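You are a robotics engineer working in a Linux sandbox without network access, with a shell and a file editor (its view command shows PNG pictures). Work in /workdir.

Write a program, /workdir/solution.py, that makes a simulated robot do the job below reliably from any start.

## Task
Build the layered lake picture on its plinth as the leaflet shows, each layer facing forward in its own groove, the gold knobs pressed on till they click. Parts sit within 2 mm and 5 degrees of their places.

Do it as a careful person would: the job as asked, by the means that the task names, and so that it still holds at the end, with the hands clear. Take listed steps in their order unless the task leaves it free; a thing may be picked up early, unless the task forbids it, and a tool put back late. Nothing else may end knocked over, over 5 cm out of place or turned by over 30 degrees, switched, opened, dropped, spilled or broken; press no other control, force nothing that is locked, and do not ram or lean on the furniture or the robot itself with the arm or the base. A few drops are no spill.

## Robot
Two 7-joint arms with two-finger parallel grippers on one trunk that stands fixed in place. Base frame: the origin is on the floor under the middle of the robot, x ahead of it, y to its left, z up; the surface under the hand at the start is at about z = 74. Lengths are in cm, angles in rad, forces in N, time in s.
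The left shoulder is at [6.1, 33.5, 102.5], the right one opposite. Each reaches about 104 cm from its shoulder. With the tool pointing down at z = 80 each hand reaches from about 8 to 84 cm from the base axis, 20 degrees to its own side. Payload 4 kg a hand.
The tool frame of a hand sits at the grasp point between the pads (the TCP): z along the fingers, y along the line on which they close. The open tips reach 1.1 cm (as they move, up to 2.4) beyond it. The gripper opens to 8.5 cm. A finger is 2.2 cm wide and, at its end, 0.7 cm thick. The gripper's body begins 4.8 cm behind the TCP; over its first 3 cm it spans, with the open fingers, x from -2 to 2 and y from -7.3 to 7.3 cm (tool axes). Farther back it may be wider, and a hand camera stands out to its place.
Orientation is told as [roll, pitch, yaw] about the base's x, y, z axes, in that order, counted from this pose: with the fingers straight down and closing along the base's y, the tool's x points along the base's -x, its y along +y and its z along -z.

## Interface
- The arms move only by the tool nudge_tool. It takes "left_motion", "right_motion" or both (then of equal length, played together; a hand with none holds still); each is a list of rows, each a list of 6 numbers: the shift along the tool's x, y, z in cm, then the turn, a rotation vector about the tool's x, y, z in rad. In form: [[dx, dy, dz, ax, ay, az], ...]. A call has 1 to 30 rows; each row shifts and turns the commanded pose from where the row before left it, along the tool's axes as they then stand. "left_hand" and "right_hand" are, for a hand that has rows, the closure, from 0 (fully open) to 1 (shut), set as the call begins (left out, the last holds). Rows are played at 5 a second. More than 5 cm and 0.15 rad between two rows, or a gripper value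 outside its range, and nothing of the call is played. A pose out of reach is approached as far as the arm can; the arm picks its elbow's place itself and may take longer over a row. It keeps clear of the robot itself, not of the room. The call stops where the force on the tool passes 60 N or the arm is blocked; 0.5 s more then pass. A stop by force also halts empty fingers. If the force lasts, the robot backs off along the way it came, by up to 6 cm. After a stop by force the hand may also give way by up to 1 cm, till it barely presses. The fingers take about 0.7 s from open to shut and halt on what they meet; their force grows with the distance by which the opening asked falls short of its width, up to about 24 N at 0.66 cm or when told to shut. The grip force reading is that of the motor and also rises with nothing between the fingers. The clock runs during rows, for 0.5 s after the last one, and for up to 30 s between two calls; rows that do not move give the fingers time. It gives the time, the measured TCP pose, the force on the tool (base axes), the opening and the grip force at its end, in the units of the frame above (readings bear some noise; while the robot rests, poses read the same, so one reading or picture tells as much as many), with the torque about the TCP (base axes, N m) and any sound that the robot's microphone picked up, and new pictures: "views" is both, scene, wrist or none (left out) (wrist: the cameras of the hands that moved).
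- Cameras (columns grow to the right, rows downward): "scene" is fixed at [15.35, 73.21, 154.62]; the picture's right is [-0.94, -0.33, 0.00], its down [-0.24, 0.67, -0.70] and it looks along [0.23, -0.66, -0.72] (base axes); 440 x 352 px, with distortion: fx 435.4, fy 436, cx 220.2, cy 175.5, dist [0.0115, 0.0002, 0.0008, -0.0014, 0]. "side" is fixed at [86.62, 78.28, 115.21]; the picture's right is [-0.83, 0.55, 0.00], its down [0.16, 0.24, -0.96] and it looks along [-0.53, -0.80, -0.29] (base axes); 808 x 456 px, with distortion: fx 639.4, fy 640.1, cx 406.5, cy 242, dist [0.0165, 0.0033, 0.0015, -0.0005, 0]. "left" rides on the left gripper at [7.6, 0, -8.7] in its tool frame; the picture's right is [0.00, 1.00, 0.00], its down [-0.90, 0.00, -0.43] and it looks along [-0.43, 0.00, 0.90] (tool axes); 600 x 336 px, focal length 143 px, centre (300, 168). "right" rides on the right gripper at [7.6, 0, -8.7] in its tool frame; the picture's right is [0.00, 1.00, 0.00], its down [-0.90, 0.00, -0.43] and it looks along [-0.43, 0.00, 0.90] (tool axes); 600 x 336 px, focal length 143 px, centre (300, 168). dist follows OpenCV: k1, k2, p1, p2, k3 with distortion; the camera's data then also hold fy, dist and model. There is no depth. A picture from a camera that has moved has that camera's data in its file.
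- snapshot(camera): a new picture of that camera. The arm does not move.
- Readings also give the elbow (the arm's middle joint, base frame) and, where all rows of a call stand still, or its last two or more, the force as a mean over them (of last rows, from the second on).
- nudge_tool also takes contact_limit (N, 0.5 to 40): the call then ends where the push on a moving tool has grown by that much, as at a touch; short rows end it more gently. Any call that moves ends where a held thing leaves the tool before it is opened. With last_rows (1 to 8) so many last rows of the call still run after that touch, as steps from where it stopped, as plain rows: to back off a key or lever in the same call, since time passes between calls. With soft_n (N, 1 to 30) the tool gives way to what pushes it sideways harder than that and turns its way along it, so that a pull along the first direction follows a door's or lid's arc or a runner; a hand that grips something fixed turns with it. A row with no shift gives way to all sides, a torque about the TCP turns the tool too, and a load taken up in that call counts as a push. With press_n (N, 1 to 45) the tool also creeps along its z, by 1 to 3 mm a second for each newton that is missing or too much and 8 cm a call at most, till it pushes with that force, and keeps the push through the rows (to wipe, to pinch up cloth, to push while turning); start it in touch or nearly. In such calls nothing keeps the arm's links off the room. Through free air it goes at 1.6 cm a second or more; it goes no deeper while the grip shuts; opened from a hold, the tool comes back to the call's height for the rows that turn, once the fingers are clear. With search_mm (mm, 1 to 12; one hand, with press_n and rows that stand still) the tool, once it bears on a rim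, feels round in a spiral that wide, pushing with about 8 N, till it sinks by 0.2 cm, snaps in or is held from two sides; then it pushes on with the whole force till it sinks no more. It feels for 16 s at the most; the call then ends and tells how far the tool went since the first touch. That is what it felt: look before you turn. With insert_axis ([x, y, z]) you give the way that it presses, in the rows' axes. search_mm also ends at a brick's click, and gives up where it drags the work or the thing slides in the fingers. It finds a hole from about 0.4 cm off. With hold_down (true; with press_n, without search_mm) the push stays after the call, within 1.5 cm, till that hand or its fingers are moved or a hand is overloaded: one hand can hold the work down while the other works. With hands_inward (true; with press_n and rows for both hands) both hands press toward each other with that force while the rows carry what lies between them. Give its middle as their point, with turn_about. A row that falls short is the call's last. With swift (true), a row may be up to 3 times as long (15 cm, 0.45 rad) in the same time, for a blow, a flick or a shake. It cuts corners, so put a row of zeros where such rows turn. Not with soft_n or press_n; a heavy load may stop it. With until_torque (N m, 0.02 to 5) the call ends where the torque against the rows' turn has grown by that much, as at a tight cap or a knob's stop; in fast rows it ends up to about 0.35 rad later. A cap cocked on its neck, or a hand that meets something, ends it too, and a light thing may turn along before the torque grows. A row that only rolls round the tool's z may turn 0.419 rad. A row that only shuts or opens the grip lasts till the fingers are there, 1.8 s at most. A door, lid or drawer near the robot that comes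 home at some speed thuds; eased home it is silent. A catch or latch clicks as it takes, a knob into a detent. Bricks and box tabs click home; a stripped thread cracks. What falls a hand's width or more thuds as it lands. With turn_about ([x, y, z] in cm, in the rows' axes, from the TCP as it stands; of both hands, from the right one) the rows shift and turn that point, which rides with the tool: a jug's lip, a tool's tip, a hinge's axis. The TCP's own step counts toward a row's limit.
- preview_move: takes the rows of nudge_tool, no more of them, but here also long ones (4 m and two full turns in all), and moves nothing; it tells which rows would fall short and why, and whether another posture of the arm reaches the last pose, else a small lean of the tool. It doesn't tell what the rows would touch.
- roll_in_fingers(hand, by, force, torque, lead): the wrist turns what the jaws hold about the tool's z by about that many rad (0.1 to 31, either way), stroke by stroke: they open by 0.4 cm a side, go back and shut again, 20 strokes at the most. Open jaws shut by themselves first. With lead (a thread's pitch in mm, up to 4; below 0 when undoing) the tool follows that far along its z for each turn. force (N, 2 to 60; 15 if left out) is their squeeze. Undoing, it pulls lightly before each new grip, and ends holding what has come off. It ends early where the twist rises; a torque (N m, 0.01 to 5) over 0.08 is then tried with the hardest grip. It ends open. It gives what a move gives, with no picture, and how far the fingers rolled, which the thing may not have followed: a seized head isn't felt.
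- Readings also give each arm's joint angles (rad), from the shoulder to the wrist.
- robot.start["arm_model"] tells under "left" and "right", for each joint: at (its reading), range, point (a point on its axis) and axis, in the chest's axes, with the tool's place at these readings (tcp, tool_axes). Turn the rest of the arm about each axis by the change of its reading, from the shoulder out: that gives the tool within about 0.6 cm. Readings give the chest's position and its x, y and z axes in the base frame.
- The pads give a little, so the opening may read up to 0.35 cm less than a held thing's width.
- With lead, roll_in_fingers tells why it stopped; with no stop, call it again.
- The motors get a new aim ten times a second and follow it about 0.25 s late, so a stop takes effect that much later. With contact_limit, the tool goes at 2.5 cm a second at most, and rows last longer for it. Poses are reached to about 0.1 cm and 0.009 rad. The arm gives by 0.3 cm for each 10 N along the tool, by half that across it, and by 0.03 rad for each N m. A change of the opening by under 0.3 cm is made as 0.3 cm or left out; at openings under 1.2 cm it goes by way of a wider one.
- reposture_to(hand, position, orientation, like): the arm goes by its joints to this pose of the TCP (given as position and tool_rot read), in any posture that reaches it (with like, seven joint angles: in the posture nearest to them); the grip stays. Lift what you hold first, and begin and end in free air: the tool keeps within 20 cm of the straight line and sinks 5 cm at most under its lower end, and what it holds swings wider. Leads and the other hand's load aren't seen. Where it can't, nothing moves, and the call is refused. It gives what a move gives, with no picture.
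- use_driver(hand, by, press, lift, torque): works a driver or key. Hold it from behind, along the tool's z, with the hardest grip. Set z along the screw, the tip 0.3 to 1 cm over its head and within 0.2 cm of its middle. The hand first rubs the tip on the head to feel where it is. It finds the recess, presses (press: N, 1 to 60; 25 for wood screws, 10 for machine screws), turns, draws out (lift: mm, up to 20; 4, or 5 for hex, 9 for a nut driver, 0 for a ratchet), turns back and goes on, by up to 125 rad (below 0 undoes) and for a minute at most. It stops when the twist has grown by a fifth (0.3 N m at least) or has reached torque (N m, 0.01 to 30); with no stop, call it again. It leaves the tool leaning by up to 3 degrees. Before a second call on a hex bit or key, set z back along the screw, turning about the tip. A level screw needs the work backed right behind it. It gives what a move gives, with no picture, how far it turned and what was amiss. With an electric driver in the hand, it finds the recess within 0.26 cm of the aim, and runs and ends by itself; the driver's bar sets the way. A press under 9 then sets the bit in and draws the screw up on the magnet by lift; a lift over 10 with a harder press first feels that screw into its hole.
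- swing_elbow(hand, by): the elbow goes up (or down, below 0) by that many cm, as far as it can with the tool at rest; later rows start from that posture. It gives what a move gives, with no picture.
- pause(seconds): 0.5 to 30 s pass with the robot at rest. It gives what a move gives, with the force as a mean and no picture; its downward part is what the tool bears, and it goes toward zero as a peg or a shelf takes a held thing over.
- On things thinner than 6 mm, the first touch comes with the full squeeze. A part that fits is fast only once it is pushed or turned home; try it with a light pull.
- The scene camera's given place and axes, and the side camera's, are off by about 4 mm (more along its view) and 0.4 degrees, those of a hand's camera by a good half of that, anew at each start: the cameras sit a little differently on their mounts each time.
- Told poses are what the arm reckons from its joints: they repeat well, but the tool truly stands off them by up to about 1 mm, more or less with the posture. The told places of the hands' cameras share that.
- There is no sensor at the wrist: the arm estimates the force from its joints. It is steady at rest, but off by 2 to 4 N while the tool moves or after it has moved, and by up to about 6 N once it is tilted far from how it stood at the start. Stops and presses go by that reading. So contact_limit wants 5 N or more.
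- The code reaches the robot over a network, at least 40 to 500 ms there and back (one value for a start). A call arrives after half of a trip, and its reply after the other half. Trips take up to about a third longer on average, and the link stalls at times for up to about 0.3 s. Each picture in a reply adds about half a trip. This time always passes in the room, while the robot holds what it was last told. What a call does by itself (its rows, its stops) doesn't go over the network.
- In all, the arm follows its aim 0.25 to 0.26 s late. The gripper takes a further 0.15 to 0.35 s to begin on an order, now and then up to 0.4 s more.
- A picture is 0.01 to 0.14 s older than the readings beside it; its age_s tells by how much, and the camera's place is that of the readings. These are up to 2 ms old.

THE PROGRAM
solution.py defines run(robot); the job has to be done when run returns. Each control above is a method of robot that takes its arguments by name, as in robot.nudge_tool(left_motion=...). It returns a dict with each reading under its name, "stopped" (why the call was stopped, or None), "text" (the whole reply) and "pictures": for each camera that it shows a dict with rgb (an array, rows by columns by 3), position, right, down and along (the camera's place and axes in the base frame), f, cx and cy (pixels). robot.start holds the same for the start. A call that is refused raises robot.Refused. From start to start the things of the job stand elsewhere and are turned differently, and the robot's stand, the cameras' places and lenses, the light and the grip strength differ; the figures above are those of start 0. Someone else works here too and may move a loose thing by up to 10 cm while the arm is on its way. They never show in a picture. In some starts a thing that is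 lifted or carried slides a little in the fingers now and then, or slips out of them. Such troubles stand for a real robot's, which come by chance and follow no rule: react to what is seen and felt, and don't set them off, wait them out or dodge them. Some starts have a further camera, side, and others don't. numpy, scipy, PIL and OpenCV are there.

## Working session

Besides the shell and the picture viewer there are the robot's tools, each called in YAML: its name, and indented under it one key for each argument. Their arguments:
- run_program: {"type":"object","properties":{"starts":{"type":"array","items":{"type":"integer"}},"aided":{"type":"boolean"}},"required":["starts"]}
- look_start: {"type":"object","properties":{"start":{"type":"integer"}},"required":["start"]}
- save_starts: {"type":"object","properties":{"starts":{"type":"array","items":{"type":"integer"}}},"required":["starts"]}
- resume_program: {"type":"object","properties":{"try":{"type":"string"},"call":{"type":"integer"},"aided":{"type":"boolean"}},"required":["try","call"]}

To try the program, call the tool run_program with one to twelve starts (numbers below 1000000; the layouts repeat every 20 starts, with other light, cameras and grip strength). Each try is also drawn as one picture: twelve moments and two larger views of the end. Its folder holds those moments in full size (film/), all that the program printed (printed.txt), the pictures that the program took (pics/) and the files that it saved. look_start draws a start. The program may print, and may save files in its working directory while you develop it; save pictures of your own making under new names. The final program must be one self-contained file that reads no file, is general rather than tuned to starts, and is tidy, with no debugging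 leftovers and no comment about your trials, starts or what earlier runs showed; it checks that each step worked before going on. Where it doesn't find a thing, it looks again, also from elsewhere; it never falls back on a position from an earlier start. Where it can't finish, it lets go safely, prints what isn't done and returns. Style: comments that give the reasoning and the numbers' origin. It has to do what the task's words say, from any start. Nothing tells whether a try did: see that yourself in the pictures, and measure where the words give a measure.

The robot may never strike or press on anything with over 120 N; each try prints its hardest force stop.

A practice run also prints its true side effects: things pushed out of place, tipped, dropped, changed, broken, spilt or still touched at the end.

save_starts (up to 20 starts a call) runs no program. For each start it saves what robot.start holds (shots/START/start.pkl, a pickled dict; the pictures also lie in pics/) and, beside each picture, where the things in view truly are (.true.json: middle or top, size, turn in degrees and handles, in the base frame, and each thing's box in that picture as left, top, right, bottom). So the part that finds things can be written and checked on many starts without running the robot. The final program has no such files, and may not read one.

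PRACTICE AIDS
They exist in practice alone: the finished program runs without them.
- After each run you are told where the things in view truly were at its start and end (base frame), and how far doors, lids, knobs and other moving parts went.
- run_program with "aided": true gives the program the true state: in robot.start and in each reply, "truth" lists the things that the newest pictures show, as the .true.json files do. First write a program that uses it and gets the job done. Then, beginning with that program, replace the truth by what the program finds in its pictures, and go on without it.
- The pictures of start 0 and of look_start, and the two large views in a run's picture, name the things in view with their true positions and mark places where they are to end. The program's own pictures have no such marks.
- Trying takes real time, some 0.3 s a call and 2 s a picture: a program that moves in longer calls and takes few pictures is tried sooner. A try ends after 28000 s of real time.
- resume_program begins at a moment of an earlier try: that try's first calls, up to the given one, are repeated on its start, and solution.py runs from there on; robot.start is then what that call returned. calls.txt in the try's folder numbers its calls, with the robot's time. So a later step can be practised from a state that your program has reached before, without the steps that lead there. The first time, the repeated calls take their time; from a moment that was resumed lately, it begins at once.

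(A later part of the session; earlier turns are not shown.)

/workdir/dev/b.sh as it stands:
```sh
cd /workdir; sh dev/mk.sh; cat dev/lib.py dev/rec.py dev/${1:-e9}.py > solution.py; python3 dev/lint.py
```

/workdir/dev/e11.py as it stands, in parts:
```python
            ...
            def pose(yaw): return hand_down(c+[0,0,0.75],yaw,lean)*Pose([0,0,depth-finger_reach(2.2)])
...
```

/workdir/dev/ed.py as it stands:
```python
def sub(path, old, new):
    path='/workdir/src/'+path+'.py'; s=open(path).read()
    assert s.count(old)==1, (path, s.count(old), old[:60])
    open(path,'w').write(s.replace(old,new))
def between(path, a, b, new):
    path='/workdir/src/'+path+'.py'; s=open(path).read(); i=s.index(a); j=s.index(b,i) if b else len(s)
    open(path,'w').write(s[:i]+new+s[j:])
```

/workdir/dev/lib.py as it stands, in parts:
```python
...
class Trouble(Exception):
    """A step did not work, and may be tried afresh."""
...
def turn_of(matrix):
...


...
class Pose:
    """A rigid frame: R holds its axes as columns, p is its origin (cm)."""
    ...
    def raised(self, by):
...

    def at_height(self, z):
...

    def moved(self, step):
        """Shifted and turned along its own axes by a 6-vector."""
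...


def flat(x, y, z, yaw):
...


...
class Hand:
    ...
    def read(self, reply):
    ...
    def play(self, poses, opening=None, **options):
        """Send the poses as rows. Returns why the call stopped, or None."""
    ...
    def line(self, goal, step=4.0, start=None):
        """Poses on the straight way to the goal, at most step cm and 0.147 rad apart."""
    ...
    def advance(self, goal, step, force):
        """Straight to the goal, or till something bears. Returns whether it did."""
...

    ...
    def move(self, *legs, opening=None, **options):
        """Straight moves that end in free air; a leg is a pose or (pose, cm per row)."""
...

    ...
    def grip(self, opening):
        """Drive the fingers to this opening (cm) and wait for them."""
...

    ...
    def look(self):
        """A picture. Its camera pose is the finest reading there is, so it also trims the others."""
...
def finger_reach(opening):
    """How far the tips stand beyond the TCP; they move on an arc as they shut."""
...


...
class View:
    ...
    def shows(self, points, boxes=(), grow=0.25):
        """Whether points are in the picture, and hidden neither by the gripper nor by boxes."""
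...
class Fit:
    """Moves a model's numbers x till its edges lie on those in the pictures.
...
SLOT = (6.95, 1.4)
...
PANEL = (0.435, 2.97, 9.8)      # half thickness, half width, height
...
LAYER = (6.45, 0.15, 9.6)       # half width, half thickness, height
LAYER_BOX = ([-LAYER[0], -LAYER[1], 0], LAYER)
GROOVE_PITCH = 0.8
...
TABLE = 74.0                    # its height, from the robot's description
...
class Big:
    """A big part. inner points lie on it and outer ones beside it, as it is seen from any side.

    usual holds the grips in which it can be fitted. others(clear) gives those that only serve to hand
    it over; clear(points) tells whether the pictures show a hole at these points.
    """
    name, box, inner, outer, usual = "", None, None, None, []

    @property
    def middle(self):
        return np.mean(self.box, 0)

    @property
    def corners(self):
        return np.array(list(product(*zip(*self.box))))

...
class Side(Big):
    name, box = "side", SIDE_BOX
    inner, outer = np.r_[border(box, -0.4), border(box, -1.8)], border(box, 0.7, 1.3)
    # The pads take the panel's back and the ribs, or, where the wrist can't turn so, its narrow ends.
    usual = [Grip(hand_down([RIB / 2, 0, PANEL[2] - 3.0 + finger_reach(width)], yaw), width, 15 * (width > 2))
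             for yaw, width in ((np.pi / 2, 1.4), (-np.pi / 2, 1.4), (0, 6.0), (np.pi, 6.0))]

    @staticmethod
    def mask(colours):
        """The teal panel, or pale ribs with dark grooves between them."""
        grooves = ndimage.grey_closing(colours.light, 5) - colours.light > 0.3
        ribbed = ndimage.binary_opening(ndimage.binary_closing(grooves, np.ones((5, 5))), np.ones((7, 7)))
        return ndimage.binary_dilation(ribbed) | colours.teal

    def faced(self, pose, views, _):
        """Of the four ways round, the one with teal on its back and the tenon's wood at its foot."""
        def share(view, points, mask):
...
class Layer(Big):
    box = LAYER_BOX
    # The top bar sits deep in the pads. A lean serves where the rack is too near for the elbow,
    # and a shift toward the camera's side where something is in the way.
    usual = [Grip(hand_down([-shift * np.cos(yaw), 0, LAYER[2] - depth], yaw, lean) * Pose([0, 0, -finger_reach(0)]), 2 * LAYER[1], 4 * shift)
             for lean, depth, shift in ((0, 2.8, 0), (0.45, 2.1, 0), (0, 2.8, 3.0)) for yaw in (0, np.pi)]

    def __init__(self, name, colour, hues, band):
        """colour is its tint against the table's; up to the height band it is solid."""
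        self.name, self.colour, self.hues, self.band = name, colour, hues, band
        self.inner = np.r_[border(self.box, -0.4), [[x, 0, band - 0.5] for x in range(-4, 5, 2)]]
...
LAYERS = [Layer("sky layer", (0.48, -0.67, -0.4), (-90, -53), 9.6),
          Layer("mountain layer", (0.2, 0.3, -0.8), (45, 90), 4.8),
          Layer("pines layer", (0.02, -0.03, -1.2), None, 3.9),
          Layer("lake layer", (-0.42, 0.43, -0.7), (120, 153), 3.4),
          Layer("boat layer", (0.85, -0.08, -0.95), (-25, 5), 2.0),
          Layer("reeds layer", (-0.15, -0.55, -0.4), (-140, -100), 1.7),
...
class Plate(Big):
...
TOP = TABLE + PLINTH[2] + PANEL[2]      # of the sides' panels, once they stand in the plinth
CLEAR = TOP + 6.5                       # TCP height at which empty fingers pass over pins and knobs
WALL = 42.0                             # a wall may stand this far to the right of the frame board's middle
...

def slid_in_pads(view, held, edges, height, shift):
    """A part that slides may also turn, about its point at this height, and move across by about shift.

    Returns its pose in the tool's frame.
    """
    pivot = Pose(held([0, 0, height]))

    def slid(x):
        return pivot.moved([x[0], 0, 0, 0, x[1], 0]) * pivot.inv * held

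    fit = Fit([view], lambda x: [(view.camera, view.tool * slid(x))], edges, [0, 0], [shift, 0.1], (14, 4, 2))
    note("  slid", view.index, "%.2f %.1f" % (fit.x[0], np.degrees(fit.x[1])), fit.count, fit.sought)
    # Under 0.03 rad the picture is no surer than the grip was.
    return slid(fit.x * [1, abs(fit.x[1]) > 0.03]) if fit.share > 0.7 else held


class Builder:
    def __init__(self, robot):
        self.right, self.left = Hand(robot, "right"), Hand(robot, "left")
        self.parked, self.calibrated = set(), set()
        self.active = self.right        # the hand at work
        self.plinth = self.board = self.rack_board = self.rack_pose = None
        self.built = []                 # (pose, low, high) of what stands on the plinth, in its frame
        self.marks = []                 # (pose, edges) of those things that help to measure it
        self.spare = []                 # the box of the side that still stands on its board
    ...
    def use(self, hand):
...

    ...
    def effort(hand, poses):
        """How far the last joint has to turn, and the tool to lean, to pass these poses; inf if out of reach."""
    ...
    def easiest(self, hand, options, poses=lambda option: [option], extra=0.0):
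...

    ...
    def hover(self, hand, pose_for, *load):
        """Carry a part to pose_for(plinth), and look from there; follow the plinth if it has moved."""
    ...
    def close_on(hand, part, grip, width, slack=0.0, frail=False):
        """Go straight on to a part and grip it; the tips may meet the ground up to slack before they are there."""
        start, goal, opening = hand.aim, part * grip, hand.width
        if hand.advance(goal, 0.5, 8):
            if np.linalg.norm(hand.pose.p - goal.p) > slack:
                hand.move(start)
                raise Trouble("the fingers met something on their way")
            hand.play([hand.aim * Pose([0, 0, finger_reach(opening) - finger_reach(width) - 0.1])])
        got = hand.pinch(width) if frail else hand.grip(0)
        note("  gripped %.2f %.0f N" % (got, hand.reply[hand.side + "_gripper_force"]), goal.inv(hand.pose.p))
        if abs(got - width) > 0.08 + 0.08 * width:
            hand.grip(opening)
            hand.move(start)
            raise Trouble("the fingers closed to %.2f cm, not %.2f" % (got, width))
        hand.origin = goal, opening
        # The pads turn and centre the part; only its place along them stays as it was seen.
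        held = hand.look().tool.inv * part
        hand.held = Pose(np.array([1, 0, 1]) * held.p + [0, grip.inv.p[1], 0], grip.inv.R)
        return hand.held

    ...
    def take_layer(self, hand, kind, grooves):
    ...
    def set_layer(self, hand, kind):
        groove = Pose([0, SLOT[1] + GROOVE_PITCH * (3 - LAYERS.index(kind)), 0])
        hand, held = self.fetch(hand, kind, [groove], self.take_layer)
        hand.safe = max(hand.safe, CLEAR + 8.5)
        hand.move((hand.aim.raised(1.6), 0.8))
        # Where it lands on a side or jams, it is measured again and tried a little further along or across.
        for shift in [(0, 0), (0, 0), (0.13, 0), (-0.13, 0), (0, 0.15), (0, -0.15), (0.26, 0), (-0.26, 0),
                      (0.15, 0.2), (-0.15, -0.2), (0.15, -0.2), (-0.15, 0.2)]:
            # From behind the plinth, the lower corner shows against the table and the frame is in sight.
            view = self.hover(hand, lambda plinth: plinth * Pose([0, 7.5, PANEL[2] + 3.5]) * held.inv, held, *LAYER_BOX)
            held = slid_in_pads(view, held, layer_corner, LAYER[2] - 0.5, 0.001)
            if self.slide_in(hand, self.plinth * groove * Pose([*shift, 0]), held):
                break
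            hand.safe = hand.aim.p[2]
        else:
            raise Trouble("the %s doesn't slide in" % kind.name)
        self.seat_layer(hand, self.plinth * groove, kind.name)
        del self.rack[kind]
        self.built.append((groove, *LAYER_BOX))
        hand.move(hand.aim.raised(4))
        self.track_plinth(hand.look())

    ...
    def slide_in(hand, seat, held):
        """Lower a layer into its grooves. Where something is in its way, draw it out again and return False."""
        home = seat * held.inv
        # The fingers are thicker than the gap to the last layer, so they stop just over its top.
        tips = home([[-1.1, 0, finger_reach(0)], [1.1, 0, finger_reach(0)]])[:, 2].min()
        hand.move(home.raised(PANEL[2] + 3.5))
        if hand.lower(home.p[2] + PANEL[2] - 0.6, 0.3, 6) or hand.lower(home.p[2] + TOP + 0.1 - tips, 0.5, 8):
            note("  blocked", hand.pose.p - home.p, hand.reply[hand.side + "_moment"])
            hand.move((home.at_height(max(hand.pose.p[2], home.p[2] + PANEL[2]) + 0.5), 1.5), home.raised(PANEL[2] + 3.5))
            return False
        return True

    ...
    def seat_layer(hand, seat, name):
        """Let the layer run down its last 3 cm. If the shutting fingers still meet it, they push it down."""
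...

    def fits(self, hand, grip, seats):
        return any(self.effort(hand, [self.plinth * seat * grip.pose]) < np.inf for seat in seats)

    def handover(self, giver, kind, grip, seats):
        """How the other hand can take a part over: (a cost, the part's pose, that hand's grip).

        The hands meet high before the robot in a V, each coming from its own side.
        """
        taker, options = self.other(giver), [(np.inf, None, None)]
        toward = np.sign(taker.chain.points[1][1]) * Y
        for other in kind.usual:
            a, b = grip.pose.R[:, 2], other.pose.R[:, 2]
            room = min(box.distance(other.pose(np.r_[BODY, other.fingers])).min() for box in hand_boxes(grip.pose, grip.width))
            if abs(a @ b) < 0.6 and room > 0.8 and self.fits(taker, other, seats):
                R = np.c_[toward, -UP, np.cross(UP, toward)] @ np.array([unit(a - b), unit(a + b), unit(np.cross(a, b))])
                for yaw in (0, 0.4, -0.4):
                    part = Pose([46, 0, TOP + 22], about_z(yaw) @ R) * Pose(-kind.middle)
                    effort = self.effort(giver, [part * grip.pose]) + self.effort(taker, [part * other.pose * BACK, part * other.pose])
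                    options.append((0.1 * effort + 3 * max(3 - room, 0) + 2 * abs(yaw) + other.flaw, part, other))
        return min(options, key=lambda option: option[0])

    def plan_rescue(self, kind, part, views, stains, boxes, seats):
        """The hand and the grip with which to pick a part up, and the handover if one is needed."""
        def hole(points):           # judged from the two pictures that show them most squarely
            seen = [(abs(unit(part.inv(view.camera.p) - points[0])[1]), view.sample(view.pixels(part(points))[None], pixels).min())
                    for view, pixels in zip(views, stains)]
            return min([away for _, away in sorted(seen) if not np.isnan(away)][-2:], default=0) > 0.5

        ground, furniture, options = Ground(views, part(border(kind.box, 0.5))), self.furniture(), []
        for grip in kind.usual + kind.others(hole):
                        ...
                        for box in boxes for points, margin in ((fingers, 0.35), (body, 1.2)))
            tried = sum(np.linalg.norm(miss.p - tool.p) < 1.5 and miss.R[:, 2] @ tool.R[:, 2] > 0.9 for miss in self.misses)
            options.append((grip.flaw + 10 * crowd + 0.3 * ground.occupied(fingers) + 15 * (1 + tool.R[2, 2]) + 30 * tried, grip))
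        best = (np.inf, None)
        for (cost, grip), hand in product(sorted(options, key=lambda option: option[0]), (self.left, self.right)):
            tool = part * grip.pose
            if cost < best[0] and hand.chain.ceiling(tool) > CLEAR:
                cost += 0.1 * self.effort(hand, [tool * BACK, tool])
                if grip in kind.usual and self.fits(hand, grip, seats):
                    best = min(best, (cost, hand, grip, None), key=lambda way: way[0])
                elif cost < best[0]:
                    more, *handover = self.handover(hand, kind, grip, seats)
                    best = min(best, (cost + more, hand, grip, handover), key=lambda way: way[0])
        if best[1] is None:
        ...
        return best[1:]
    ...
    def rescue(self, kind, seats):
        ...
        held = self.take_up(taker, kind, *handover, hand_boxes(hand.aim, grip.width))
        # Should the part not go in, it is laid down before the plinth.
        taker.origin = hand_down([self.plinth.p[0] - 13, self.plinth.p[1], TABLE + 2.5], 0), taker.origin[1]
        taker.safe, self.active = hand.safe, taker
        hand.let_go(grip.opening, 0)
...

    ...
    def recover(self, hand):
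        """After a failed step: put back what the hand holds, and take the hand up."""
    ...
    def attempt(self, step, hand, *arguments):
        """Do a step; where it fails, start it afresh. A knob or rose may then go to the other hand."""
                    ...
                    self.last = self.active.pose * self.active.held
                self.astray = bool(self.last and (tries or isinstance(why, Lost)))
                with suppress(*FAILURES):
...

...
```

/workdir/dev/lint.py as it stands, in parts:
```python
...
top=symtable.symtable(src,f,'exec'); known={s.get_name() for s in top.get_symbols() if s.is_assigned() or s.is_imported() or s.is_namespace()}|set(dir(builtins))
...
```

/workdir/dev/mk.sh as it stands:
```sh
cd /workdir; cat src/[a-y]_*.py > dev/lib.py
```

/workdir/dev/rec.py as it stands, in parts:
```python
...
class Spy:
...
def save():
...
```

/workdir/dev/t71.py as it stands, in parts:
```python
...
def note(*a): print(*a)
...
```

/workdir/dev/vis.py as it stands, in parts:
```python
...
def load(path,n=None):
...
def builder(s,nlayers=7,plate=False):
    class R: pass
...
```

```bash
cd /workdir; cat dev/n.sh; sed -n '/set_layer/,$p' runs/026_start8/notes.txt | cut -c1-190 | grep -v "^  plinth" | head -90
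```

```text
# n.sh run pattern [lines]: notes from the first match on
sed -n "/$2/,\$p" /workdir/runs/$1/notes.txt | grep -v "as much as was asked *$" | grep -v "^  miss" | cut -c1-${4:-190} | head -${3:-60}
== set_layer ['boat layer'] left 60 t275
  sought boat layer 4 [50.57 23.91 78.15] tilt 60 cost 0.00
  sought boat layer 4 [50.52 23.95 78.43] tilt 60 cost 0.03
  found 19 [50.5  24.01 78.33] tilt 57 yaw -88 403 440
  plan cost 24.6 left [-5.96  2.19  4.37] [ 0.   -0.9  -0.43] 0.97 tilt 7 3
  near 3 22 [ 0.11 -0.03  0.04] [ 1.53 -0.17 -0.3 ] [0.01 0.05 0.02] 165 169
  gripped 0.83 26 N [-0.03 -0.05 -0.02]
  ~true in hand 23 boat layer [-1.21  6.13  1.5 ] tilt 58
  near 3 26 [0.02 0.23 0.07] [0.11 0.26 0.19] [0.03 0.01 0.03] 262 299
  gripped 0.29 20 N [-0.06  0.03  0.03]
  ~true in hand 27 boat layer [ 1.26 -0.01  4.78] tilt 37
  ~true in hand 28 boat layer [1.3  0.09 4.82] tilt 0
  slid 28 -0.00 -0.7 5 5
   #108 t363 nudge r {'contact_limit': 6} [52.83 -3.42 95.78] F [0.1 0.  0.3] w 0.29 stopped in row 14 (right hand): the force on the tool changed by as much as was asked 
  blocked [ 0.07 -0.06  9.77] [0.11, 0.12, 0.11]
  ~true in hand 29 boat layer [1.33 0.03 4.81] tilt 1
  slid 29 -0.00 -0.1 5 5
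   #113 t371 nudge r {'contact_limit': 6} [52.75 -3.39 95.7 ] F [ 0.1 -0.6  0.8] w 0.29 stopped in row 14 (right hand): the force on the tool changed by as much as was asked 
  blocked [-0.01 -0.06  9.68] [0.15, 0.06, 0.13]
  ~true in hand 30 boat layer [1.39 0.09 4.81] tilt 1
  slid 30 0.00 0.7 5 5
   #118 t379 nudge r {'contact_limit': 6} [52.85 -3.56 95.66] F [0.  1.2 0.8] w 0.29 stopped in row 14 (right hand): the force on the tool changed by as much as was asked 
  blocked [ 0.05 -0.07  9.65] [-0.19, 0.04, 0.07]
  ~true in hand 31 boat layer [1.32 0.08 4.76] tilt 1
  slid 31 0.00 0.8 5 5
   #123 t387 nudge r {'contact_limit': 6} [52.81 -3.18 95.58] F [0.7 0.8 1.1] w 0.29 stopped in row 14 (right hand): the force on the tool changed by as much as was asked 
  blocked [0.03 0.01 9.57] [-0.09, 0.04, 0.07]
  ~true in hand 32 boat layer [1.41 0.11 4.76] tilt 2
  slid 32 0.00 1.4 5 5
   #128 t394 nudge r {'contact_limit': 6} [52.98 -3.3  95.57] F [0.2 0.6 1.7] w 0.29 stopped in row 14 (right hand): the force on the tool changed by as much as was asked 
  blocked [0.01 0.03 9.55] [-0.09, 0.1, 0.03]
  ~true in hand 33 boat layer [1.52 0.07 4.74] tilt 2
  slid 33 0.00 1.5 5 5
   #134 t404 nudge r {'contact_limit': 8} [52.58 -2.51 91.87] F [-2.2  4.6  2.2] w 0.29 stopped in row 11 (right hand): the force on the tool changed by as much as was asked 
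  blocked [-0.06  0.77  5.86] [-0.08, -0.15, -0.06]
  ~true in hand 34 boat layer [2.75 0.02 3.28] tilt 30
  slid 34 0.00 0.0 0 5
   #140 t414 nudge r {'contact_limit': 8} [52.81 -4.08 93.61] F [-0.5 -0.5  2.3] w 0.29 stopped in row 6 (right hand): the force on the tool changed by as much as was asked 
  blocked [0.   0.03 7.62] [-0.05, 0.02, -0.01]
  ~true in hand 35 boat layer [ 2.77 -0.04  3.19] tilt 31
  slid 35 -0.00 -1.1 3 5
   #146 t423 nudge r {'contact_limit': 8} [52.84 -3.58 93.25] F [-1.   1.5  1.4] w 0.29 stopped in row 7 (right hand): the force on the tool changed by as much as was asked 
  blocked [0.09 0.06 7.27] [-0.21, -0.1, 0.05]
  ~true in hand 36 boat layer [2.84 0.11 3.04] tilt 33
  slid 36 0.00 0.0 0 5
   #152 t433 nudge r {'contact_limit': 8} [53.07 -3.92 93.41] F [-0.8  0.1 -0.5] w 0.29 stopped in row 6 (right hand): the force on the tool changed by as much as was asked 
  blocked [0.04 0.07 7.43] [0.1, -0.11, 0.11]
  ~true in hand 37 boat layer [2.85 0.06 2.88] tilt 35
  slid 37 0.00 0.0 0 5
   #158 t443 nudge r {'contact_limit': 8} [52.57 -3.71 92.69] F [1.3 0.8 1.1] w 0.29 stopped in row 8 (right hand): the force on the tool changed by as much as was asked 
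  blocked [0.01 0.04 6.7 ] [-0.04, 0.3, 0.17]
  ~true in hand 38 boat layer [2.92 0.01 2.78] tilt 37
  slid 38 0.00 0.0 0 5
   #164 t453 nudge r {'contact_limit': 8} [52.67 -4.04 92.53] F [-0.8  1.5  1.4] w 0.29 stopped in row 8 (right hand): the force on the tool changed by as much as was asked 
  blocked [0.07 0.04 6.55] [-0.17, -0.11, 0.08]
  ~true in hand 39 boat layer [2.87 0.03 2.66] tilt 39
  slid 39 0.00 0.0 0 5
   #170 t463 nudge r {'contact_limit': 8} [53.04 -3.62 92.89] F [ 0.5  1.2 -0.2] w 0.29 stopped in row 7 (right hand): the force on the tool changed by as much as was asked 
  blocked [0.08 0.04 6.92] [0.0, 0.09, 0.1]
!! set_layer the boat layer doesn't slide in 171 
  ~true in hand 40 boat layer [2.96 0.13 2.69] tilt 39
   #177 t478 nudge r {'contact_limit': 5} [39.5  -1.63 83.99] F [ 0.3 -1.8  6.1] w 0.32 stopped in row 5 (right hand): the force on the tool changed by as much as was asked 
== set_layer ['boat layer'] left 180 t482
boat layer 41 [0. 0. 0.] [0. 0. 0.] [0.6 0.4] 0 38
!! set_layer the boat layer isn't where it was 183 
== set_layer ['boat layer'] left 185 t492
  sought boat layer 4 [50.63  0.8  81.31] tilt 69 cost 0.27
  sought boat layer 4 [40.13 -7.83 75.94] tilt 95 cost 0.06
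  found 50 [39.81 -8.02 75.59] tilt 90 yaw -87 361 361
  plan cost 22.5 left [ 5.96 -1.95  3.9 ] [0. 1. 0.] 0.97 tilt 13 2
   before swing [ 0.04  1.02 -1.12  0.94  0.87  1.57  0.72]
   #202 t533 swing l {'hand': 'left', 'by': 30} [61.72  8.24 94.46] F [ 0.4 -0.5 -0.3] w 1.73 left hand out of reach, approached as far as the arm can: row 1 [ 0.35  0.81 -0.16  0.97  0.11  
  near 3 53 [-0.04 -0.02 -0.05] [-0.47 -0.12 -1.08] [0.01 0.02 0.01] 297 301
  gripped 0.83 26 N [-0.   -0.06  0.05]
  ~true in hand 54 gold knob [-0.99 -3.84  3.02] tilt 0
  near 3 57 [-0.05 -0.09 -0.07] [ 0.44 -0.16  0.33] [0.03 0.01 0.02] 264 281
  gripped 0.29 20 N [-0.   -0.01  0.02]
  ~true in hand 58 boat layer [1.18 0.   4.72] tilt 50
!! set_layer out of the right hand's reach 229 
  ~true in hand 59 boat layer [1.26 0.04 4.71] tilt 50
   #232 t584 nudge r {} [38.86 -2.26 83.73] F [-1.4 -0.2  4.2] w 0.29 stops so far: 1, the hardest at 60 N | stopped in row 3 (right hand): the force on the tool passed its limit at 60 N (th
   #233 t585 nudge r {'contact_limit': 5} [38.88 -2.27 83.73] F [-0.1 -0.4  2.7] w 0.29 stops so far: 1, the hardest at 60 N | stopped in row 4 (right hand): the force on the tool changed by
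== set_layer ['boat layer'] left 236 t588
  sought boat layer 4 [35.25  2.88 73.9 ] tilt 91 cost 0.01
  sought boat layer 4 [35.24  3.12 73.89] tilt 91 cost 0.02
  found 67 [34.94  3.02 74.23] tilt 89 yaw 0 411 440
  plan cost 21.4 left [ 5.96 -1.95  3.33] [0. 1. 0.] 0.97 tilt 1 2
  near 2 69 [-0.08  0.24  0.02] [-0.65  0.13 -0.2 ] [0.02 0.04 0.01] 186 186
   #259 t650 nudge l {'contact_limit': 8} [40.95  1.48 76.42] F [ 0.2 -0.6 -0.3] w 2.2 stops so far: 1, the hardest at 60 N | stopped in row 11 (left hand): the force on the tool changed by 
  gripped 0.00 16 N [ 0.02 -0.09 -0.72]
```

View /workdir/runs/026_start8/film.png

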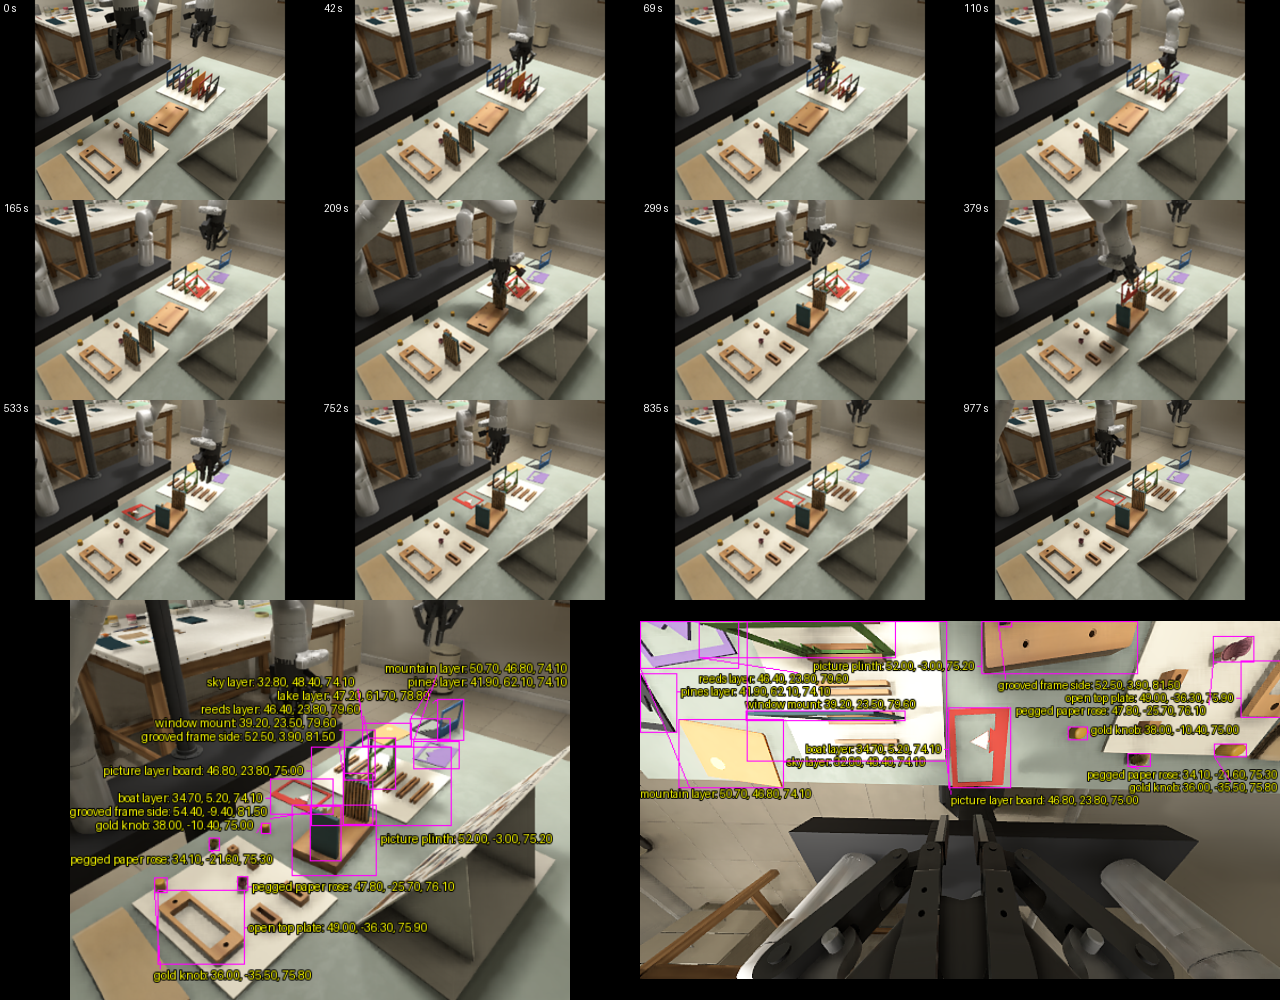

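```bash
cd /workdir; cat > dev/e17.py <<'EOF'

def run(robot):
    robot=Spy(robot); b=Builder(robot)
    try:
        b.attempt(b.survey,b.right); b.attempt(b.set_side,b.right); b.attempt(b.set_side,b.right); h=b.left; b.use(h)
        for kind,lean in ((LAYERS[1],0),(LAYERS[4],0.45)):
            groove = Pose([0, SLOT[1] + GROOVE_PITCH * (3 - LAYERS.index(kind)), 0])
            us=Layer.usual; kind.usual=us[2:4] if lean else us[:2]
            held=b.take_layer(h,kind,[groove]); h.safe=CLEAR+8.5; h.move((h.aim.raised(1.6),0.8))
            for dx,depth in ((0,.6),(0,.6),(.3,.35),(-.3,.35),(.3,.6),(-.3,.6),(0.3,1.2)):
                view = b.hover(h, lambda plinth: plinth * Pose([0, 7.5, PANEL[2] + 3.5]) * held.inv, held, *LAYER_BOX)
                held = slid_in_pads(view, held, layer_corner, LAYER[2] - 0.5, 0.001)
                home=b.plinth*groove*Pose([dx,0,0])*held.inv
                h.move(home.raised(PANEL[2]+3.5)); out=[]
                for d in (-0.5,depth):
                    h.play(h.line(h.aim.at_height(home.p[2]+PANEL[2]-d),0.3))
                    m=home.R.T@np.array(h.reply['left_moment']); e=h.aim.inv*h.pose
                    out.append(np.array([h.pose.p[2]-h.aim.p[2],h.force[2],m[1],np.degrees(turn_of(e.R)[1])]))
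                h.look()
                note('SIG lean',lean,'dx',dx,'depth',depth,out[0],out[1]-out[0])
                h.move((home.raised(PANEL[2]+0.5),0.5),home.raised(PANEL[2]+3.5)); h.safe=h.aim.p[2]
            view = b.hover(h, lambda plinth: plinth * Pose([0, 7.5, PANEL[2] + 3.5]) * held.inv, held, *LAYER_BOX)
            held = slid_in_pads(view, held, layer_corner, LAYER[2] - 0.5, 0.001)
            if b.slide_in(h,b.plinth*groove,held): b.seat_layer(h,b.plinth*groove,'x'); h.move(h.aim.raised(4)); b.built.append((groove,*LAYER_BOX))
            else: h.safe=CLEAR+8.5; b.recover(h)
    except Exception:
        note(traceback.format_exc()[-900:]); print('CRASH',traceback.format_exc()[-200:])
    finally: save()
EOF
sh dev/b.sh e17
```

```text
never used: ['TRUTH', 'build', 'os', 'run', 'truth']
```

run_program:
  starts: [8,13]
  aided: true

```text
start 8: the program ran to its end; ended at 240 s after 149 calls; force stops 0; side effects: sb boat is still touched; picture: runs/027_start8/film.png
truly, at the start (base frame, cm): picture plinth middle [52.0, -2.4, 75.2], turned -83.0 degrees; grooved frame side middle [56.5, -21.2, 81.5], turned -90.0 degrees; grooved frame side middle [56.5, -28.2, 81.5], turned -90.0 degrees; window mount middle [39.2, 23.5, 79.6], turned -88.0 degrees; reeds layer middle [46.8, 23.8, 79.6], turned -88.0 degrees; boat layer middle [54.4, 24.0, 79.6], turned -88.0 degrees; lake layer middle [35.4, 23.4, 79.6], turned -88.0 degrees; pines layer middle [58.2, 24.1, 79.6], turned -88.0 degrees; mountain layer middle [43.0, 23.7, 79.6], turned -88.0 degrees; sky layer middle [50.6, 23.9, 79.6], turned -88.0 degrees; open top plate middle [49.0, -36.3, 75.9], turned 0.0 degrees; pegged paper rose middle [47.8, -25.7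, 76.1], turned 95.0 degrees; pegged paper rose middle [34.1, -21.6, 75.3], turned -17.0 degrees; gold knob middle [38.0, -10.4, 75.0], turned 126.0 degrees; gold knob middle [36.0, -35.5, 75.8], turned 106.0 degrees; picture layer board middle [46.8, 23.8, 75.0], turned -88.0 degrees
truly, at the end (base frame, cm): picture plinth middle [52.1, -2.4, 75.2], turned -83.0 degrees; grooved frame side middle [52.7, 4.4, 81.5], turned -83.0 degrees; grooved frame side middle [54.3, -8.9, 81.5], turned 97.0 degrees; window mount middle [39.2, 23.5, 79.6], turned -88.0 degrees; reeds layer middle [46.8, 23.8, 79.6], turned -88.0 degrees; boat layer middle [54.4, 24.0, 81.2], turned -88.0 degrees; lake layer middle [35.4, 23.4, 79.6], turned -88.0 degrees; pines layer middle [58.2, 24.1, 79.6], turned -88.0 degrees; mountain layer middle [55.1, -2.1, 81.2], turned -83.0 degrees; sky layer middle [50.6, 23.9, 79.6], turned -88.0 degrees; open top plate middle [49.0, -36.3, 75.9], turned 0.0 degrees; pegged paper rose middle [47.8, -25.7, 76.1], turned 95.0 degrees; pegged paper rose middle [34.1, -21.6, 75.3], turned -17.0 degrees; gold knob middle [38.0, -10.4, 75.0], turned 126.0 degrees; gold knob middle [36.0, -35.5, 75.8], turned 106.0 degrees; picture layer board middle [46.8, 23.8, 75.0], turned -88.0 degrees
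CRASH    ~~~~~~~~~~~^^^^^^^^^^^^^^^^^^^^^^^^^^^^^^^^^^
  File "solution.py", line 367, in travel
    raise Awkward("out of the %s hand's reach" % self.side)
<run_path>.Awkward: out of the left hand's reach

start 13: the program ran to its end; ended at 326 s after 208 calls; force stops 0; side effects: none; picture: runs/027_start13/film.png
truly, at the start (base frame, cm): picture plinth middle [43.8, 8.6, 75.2], turned -26.0 degrees; grooved frame side middle [46.9, -10.5, 81.5], turned -86.0 degrees; grooved frame side middle [47.3, -17.5, 81.5], turned -86.0 degrees; window mount middle [31.4, 33.5, 79.6], turned -90.0 degrees; reeds layer middle [39.0, 33.5, 79.6], turned -90.0 degrees; boat layer middle [46.6, 33.5, 79.6], turned -90.0 degrees; lake layer middle [27.6, 33.5, 79.6], turned -90.0 degrees; pines layer middle [50.4, 33.5, 79.6], turned -90.0 degrees; mountain layer middle [35.2, 33.5, 79.6], turned -90.0 degrees; sky layer middle [42.8, 33.5, 79.6], turned -90.0 degrees; open top plate middle [40.4, -26.0, 75.9], turned 4.0 degrees; pegged paper rose middle [24.6, -17.7, 74.8], turned -106.0 degrees; pegged paper rose middle [41.0, -19.3, 76.1], turned -12.0 degrees; gold knob middle [31.6, -16.5, 75.8], turned 115.0 degrees; gold knob middle [22.9, -6.1, 74.9], turned 84.0 degrees; picture layer board middle [39.0, 33.5, 75.0], turned -90.0 degrees
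truly, at the end (base frame, cm): picture plinth middle [43.8, 8.6, 75.2], turned -26.0 degrees; grooved frame side middle [38.3, 12.8, 81.5], turned -26.0 degrees; grooved frame side middle [50.4, 7.0, 81.5], turned 154.0 degrees; window mount middle [31.4, 33.5, 79.6], turned -90.0 degrees; reeds layer middle [39.0, 33.5, 79.6], turned -90.0 degrees; boat layer middle [47.0, 31.9, 79.6], turned -90.0 degrees; lake layer middle [27.6, 33.5, 79.6], turned -90.0 degrees; pines layer middle [50.4, 33.5, 79.6], turned -90.0 degrees; mountain layer middle [45.0, 11.4, 81.2], turned -26.0 degrees; sky layer middle [42.8, 33.5, 79.6], turned -90.0 degrees; open top plate middle [40.4, -26.0, 75.9], turned 4.0 degrees; pegged paper rose middle [24.6, -17.8, 74.8], turned -107.0 degrees; pegged paper rose middle [41.0, -19.3, 76.1], turned -12.0 degrees; gold knob middle [31.6, -16.5, 75.8], turned 115.0 degrees; gold knob middle [22.9, -6.1, 74.9], turned 84.0 degrees; picture layer board middle [39.0, 33.5, 75.0], turned -90.0 degrees
```

```bash
cd /workdir; for s in 8 13; do grep "SIG\|slid\|gripped 0\|blocked" runs/027_start$s/notes.txt | cut -c1-130; done
```

```text
  gripped 0.29 21 N [ 0.02 -0.04  0.  ]
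  slid 23 -0.00 -3.3 5 5
SIG lean 0 dx 0 depth 0.6 [ 0.09  0.3  -0.25 -0.18] [0.02 1.7  0.08 0.29]
  slid 25 0.00 0.1 5 5
SIG lean 0 dx 0 depth 0.6 [-0.09  0.4   0.05 -0.06] [ 0.03  0.4  -0.22  0.06]
  slid 27 0.00 0.1 5 5
SIG lean 0 dx 0.3 depth 0.35 [ 0.02 -0.4  -0.12  0.13] [-0.02  1.4   0.02  0.11]
  slid 29 0.00 0.1 5 5
SIG lean 0 dx -0.3 depth 0.35 [-0.04  0.   -0.15  0.05] [ 0.02 -0.6   0.05  0.  ]
  slid 31 0.00 0.1 5 5
SIG lean 0 dx 0.3 depth 0.6 [ 0.01  0.2  -0.24 -0.04] [0.22 2.6  0.2  0.4 ]
  slid 33 0.00 0.3 5 5
SIG lean 0 dx -0.3 depth 0.6 [-0.07  0.6  -0.01  0.06] [ 0.05 -0.5   0.01 -0.  ]
  slid 35 0.00 0.1 5 5
SIG lean 0 dx 0.3 depth 1.2 [ 0.03  0.7  -0.23 -0.13] [0.37 3.8  0.51 0.69]
  slid 37 0.00 3.0 5 5
  gripped 0.29 21 N [0.07 0.   0.06]
  gripped 0.30 22 N [ 0.01 -0.07 -0.  ]
  slid 23 -0.00 -0.2 5 5
SIG lean 0 dx 0 depth 0.6 [-0.06 -0.2  -0.13  0.07] [ 0.05 -0.2  -0.3  -0.  ]
  slid 25 -0.00 -0.2 5 5
SIG lean 0 dx 0 depth 0.6 [-0.06 -0.9  -0.11 -0.05] [0.08 0.7  0.05 0.06]
  slid 27 -0.00 -0.2 5 5
SIG lean 0 dx 0.3 depth 0.35 [-0.04 -1.   -0.24  0.06] [0.21 2.8  0.22 0.4 ]
  slid 29 0.00 0.3 5 5
SIG lean 0 dx -0.3 depth 0.35 [ 0.03 -0.8  -0.13  0.  ] [ 0.  -0.1  0.2  0. ]
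  slid 31 0.00 0.3 5 5
SIG lean 0 dx 0.3 depth 0.6 [-0.02 -1.1  -0.09  0.  ] [0.21 5.   0.24 0.46]
  slid 33 0.00 1.9 5 5
SIG lean 0 dx -0.3 depth 0.6 [ 0.03  1.   -0.06 -0.05] [ 0.04 -2.2   0.09  0.11]
  slid 35 0.00 0.0 5 5
SIG lean 0 dx 0.3 depth 1.2 [ 0.03 -0.4  -0.2  -0.05] [0.27 3.8  0.18 0.52]
  slid 37 0.00 4.2 5 5
  gripped 0.30 21 N [0.03 0.05 0.09]
  slid 40 -0.00 -1.3 5 5
SIG lean 0.45 dx 0 depth 0.6 [-0.11 -2.5  -0.36  0.  ] [-0.01  0.8  -0.1  -0.11]
  slid 42 -0.00 -1.4 5 5
SIG lean 0.45 dx 0 depth 0.6 [-0.1  -0.6  -0.41  0.  ] [ 0.01 -0.4   0.02 -0.11]
  slid 44 -0.00 -1.4 5 5
SIG lean 0.45 dx 0.3 depth 0.35 [-0.03 -0.9  -0.39 -0.11] [-0.06  1.7  -0.06  0.11]
  slid 46 -0.00 -1.4 5 5
SIG lean 0.45 dx -0.3 depth 0.35 [-0.08 -1.   -0.31 -0.11] [ 0.35  6.7  -0.28 -0.52]
  slid 48 -0.00 -1.6 5 5
SIG lean 0.45 dx 0.3 depth 0.6 [-0.06 -1.3  -0.44 -0.11] [0.   0.4  0.06 0.  ]
  slid 50 -0.00 -1.6 5 5
SIG lean 0.45 dx -0.3 depth 0.6 [-0.06  0.   -0.34  0.  ] [ 0.3   5.6  -0.51 -0.63]
  slid 52 -0.00 -4.0 5 5
SIG lean 0.45 dx 0.3 depth 1.2 [-0.05  0.1  -0.36 -0.32] [0.45 6.5  0.28 0.92]
  slid 54 0.00 4.4 5 5
  blocked [ 0.02 -0.06  8.76] [0.2, 0.26, 0.01]
```

```bash
cd /workdir; cat > /tmp/e.py <<'EOF'
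exec(open('/workdir/dev/ed.py').read())
between('m_builder','def slid_in_pads(','class Builder','''def slid_in_pads(view, held, edges, height, shift, least=0.03):
    """A part that slides may also turn, about its point at this height, and move across by about shift.

    Returns its pose in the tool's frame. Under 0.03 rad a picture is no surer of the turn than the grip was.
    """
    pivot = Pose(held([0, 0, height]))

    def slid(x):
        return pivot.moved([x[0], 0, 0, 0, x[1], 0]) * pivot.inv * held

    fit = Fit([view], lambda x: [(view.camera, view.tool * slid(x))], edges, [0, 0], [shift, 0.1], (14, 4, 2))
    note("  slid", view.index, "%.2f %.1f" % (fit.x[0], np.degrees(fit.x[1])), fit.count, fit.sought)
    return slid(fit.x * [1, abs(fit.x[1]) > least]) if fit.share > 0.7 else held


''')
between('m_builder','        # Where it lands on a side or jams','        self.seat_layer(hand, self.plinth','''        # From beside the plinth, best from behind, the lower corner shows against the table and the frame is in sight.
        lookout = self.easiest(hand, [Pose([0, y, PANEL[2] + 3.5]) for y in (7.5, -7.5)],
                               lambda pose: [self.plinth * pose * held.inv], [0, 50])
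        seen, along = None, 0.0
        for across in (0, 0, 0, 0.15, -0.15, 0, 0.3, -0.3, 0.15, -0.15, 0, 0):
            view = self.hover(hand, lambda plinth: plinth * lookout * held.inv, held, *LAYER_BOX)
            # From one picture to the next, even the least turn in the pads shows.
            before, seen = seen, slid_in_pads(view, seen or held, layer_corner, LAYER[2] - 0.5, 0.001, 0)
            held = seen * before.inv * held if before else slid_in_pads(view, held, layer_corner, LAYER[2] - 0.5, 0.001)
            end = self.slide_in(hand, self.plinth * groove * Pose([along, across, 0]), held)
            if end is None:
                break
            along, hand.safe = np.clip(along - 0.2 * end, -0.6, 0.6), hand.aim.p[2]      # the mouth is 0.55 cm too wide
        else:
            raise Trouble("the %s doesn't slide in" % kind.name)
''')
between('m_builder','        """Lower a layer into its grooves.','    @staticmethod\n    def seat_layer','''        """Lower a layer into its grooves. If it won't go, draw it out and tell which end met something (-1, 0, 1)."""
        home = seat * held.inv
        # The fingers are thicker than the gap to the last layer, so they stop just over its top.
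        tips = home([[-1.1, 0, finger_reach(0)], [1.1, 0, finger_reach(0)]])[:, 2].min()
        hand.move(home.raised(PANEL[2] + 3.5))
        # 4 N on a corner turn the layer in the pads. The force reading misses that, but the arm's give shows it.
        gives = []
        for height in (PANEL[2] + 1.2, PANEL[2] - 0.55, PANEL[2] - 1.2, TOP + 0.1 - tips):
            goal = hand.aim.at_height(home.p[2] + height)
            stopped = hand.advance(goal, 0.5, 8)
            gives.append(np.r_[hand.pose.p[2] - goal.p[2], turn_of(hand.pose.R @ goal.R.T) @ seat.R[:, 1]])
            lag, tilt = gives[-1] - gives[0]
            note("  give %.2f %.2f" % (lag, np.degrees(tilt)), stopped)
            if stopped or (lag > 0.14 and len(gives) < 4):
                note("  blocked", hand.pose.p - home.p)
                hand.move((home.at_height(max(hand.pose.p[2], home.p[2] + PANEL[2]) + 0.5), 1.5), home.raised(PANEL[2] + 3.5))
                return -np.sign(tilt) * (abs(tilt) > 0.003)
        return None

''')
sub('m_builder','''finger_reach(opening) - finger_reach(width) - 0.1])])''','''finger_reach(opening) - finger_reach(width) + 0.15])])''')
sub('m_builder','''            hand.play([hand.aim * Pose([0, 0, finger''','''            # They stay on it with about 5 N, for all that they reach further as they shut.
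            hand.play([hand.aim * Pose([0, 0, finger''')
sub('n_rescue','''        return any(self.effort(hand, [self.plinth * seat * grip.pose]) < np.inf for seat in seats)''',
'''        """Whether the hand can bring a part to a seat in this grip, from as high up as its longest way in."""
        return any(self.effort(hand, [(self.plinth * seat * grip.pose).raised(z) for z in (0, kind.rise)]) < np.inf for seat in seats)''')
sub('n_rescue','def fits(self, hand, grip, seats)','def fits(self, hand, kind, grip, seats)')
sub('n_rescue','self.fits(taker, other, seats)','self.fits(taker, kind, other, seats)')
sub('n_rescue','self.fits(hand, grip, seats)','self.fits(hand, kind, grip, seats)')
sub('n_rescue','from as high up as its longest way in.','from the height at which it is measured.')
between('n_rescue','        # Should the part not go in','        taker.safe, self.active','''        # Should the part not go in, it is set down before the plinth.
        self.last = Pose(self.plinth.p * [1, 1, 0] + [-15, 0, TABLE - 1], self.plinth.R @ seats[0].R)
        taker.origin = self.last * held.inv, taker.origin[1]
''')
sub('g_fallen','''name, box, inner, outer, usual = "", None, None, None, []''','''name, box, inner, outer, usual = "", None, None, None, []
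    rise = 6.0                  # how high over its seat it is held for a look''')
sub('g_fallen','''    box = LAYER_BOX
''','''    box, rise = LAYER_BOX, PANEL[2] + 3.5
''')
sub('o_small','self.astray = bool(self.last and (tries or isinstance(why, Lost)))','self.astray = bool(self.last and (self.astray or tries or isinstance(why, Lost)))')
EOF
python3 /tmp/e.py; sh dev/b.sh e16; cat > dev/t74.py <<'EOF'
exec(open('/workdir/dev/vis.py').read())
for s in range(20):
    T={}
    for f in glob.glob('shots/%d/pics/*.true.json'%s):
        d=json.load(open(f)); d=d if isinstance(d,list) else d.get('things',d)
        for t in d: T[t['name']]=t
    b=builder(s,0); P=lambda n,z: flat(*T[n]['centre'][:2],z,np.radians(T[n]['yaw']))
    b.plinth=P('picture plinth',76.4); b.right.chain.wall=T['picture frame board']['centre'][1]-WALL if 'picture frame board' in T else -70
    out=[]
    for h in (b.left,b.right):
        for kind,seats in ((LAYERS[0],[Pose([0,3.8,0])]),(Side(),[flat(6.95,1.4,0,np.pi)]),(Side(),[flat(-6.95,1.4,0,0)]),(Plate(),[flat(0,1.4,10.5,y) for y in (0,np.pi)])):
            o=''
            for g in kind.usual[:6 if kind in LAYERS else 4 if kind.name=='side' else 2]:
                f=b.fits(h,kind,g,seats)
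                o+='.' if not f else '1' if kind not in LAYERS else 'B' if b.effort(h,[b.plinth*Pose([0,7.5,13.3])*g.pose])<1e9 else 'F' if b.effort(h,[b.plinth*Pose([0,-7.5,13.3])*g.pose])<1e9 else 'x'
            out.append(o)
        out.append('|')
    print(s,b.plinth.p[:2],T['picture plinth']['yaw'],*out)
EOF
python3 dev/t74.py
```

```text
never used: ['TRUTH', 'build', 'os', 'run', 'truth']
ARGS read 2541
unused in run {'calls'}
0 [31.8  3.7] 86.0 BBBBBB 1111 1111 11 | BBBBBB 1111 1111 11 |
1 [55.5  1.6] 80.0 BBBBBB 1111 1111 11 | BBB.BB 1111 1111 11 |
2 [39.2  2.7] 52.0 BBBBBB 1111 1111 11 | .B...B 1111 1111 11 |
3 [38.5  2.4] 67.0 BBBBBB 1111 1111 11 | BBB.BB 1111 1111 11 |
4 [42.7 -3.2] 119.0 BB.BBB 1111 1111 11 | BBBBBB 1111 1111 11 |
5 [31.9  0.8] 104.0 BBBBBB 1111 1111 11 | BBBBBB 1111 1111 11 |
6 [55.6  3.3] 14.0 BBB.BB 1111 1111 11 | BBB.BB 1111 1111 11 |
7 [ 42.9 -12.7] 57.0 BBBBBB 1111 1111 11 | BBBBBB 1111 1111 11 |
8 [52.  -2.4] -83.0 BBB.BB 1111 1111 11 | BB.BBB 1111 1111 11 |
9 [36.1 -9.3] 95.0 BB.BBB 1111 1111 11 | BBBBBB 1111 1111 11 |
10 [35.7 -5.6] 179.0 BBFBBB 1111 1111 11 | BBBBBB 1111 1111 11 |
11 [ 37.  -11.4] 6.0 BBBBBB 1111 1111 11 | BBBBBB 1111 1111 11 |
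12 [45.9  1.4] 180.0 BB.BBB 1111 1111 11 | BB.BBB 1111 1111 11 |
13 [43.8  8.6] -26.0 .B...B 1111 1111 11 | BBBFBB 1111 1111 11 |
14 [50.   1.8] 177.0 BB.BBB 1111 1111 11 | BB.BBB 1111 1111 11 |
15 [38.6  9.6] 9.0 BBBBBB 1111 1111 11 | BBB.BB 1111 1111 11 |
16 [43.  -7.5] -90.0 BBB.BB 1111 1111 11 | BBBBBB 1111 1111 11 |
17 [42.6  5.9] -75.0 BBBBBB 1111 1111 11 | BB.BBB 1111 1111 11 |
18 [48.6 -1. ] 13.0 BBBBBB 1111 1111 11 | BBB.BB 1111 1111 11 |
19 [37.3 -7. ] 3.0 BBBBBB 1111 1111 11 | BBBBBB 1111 1111 11 |
```

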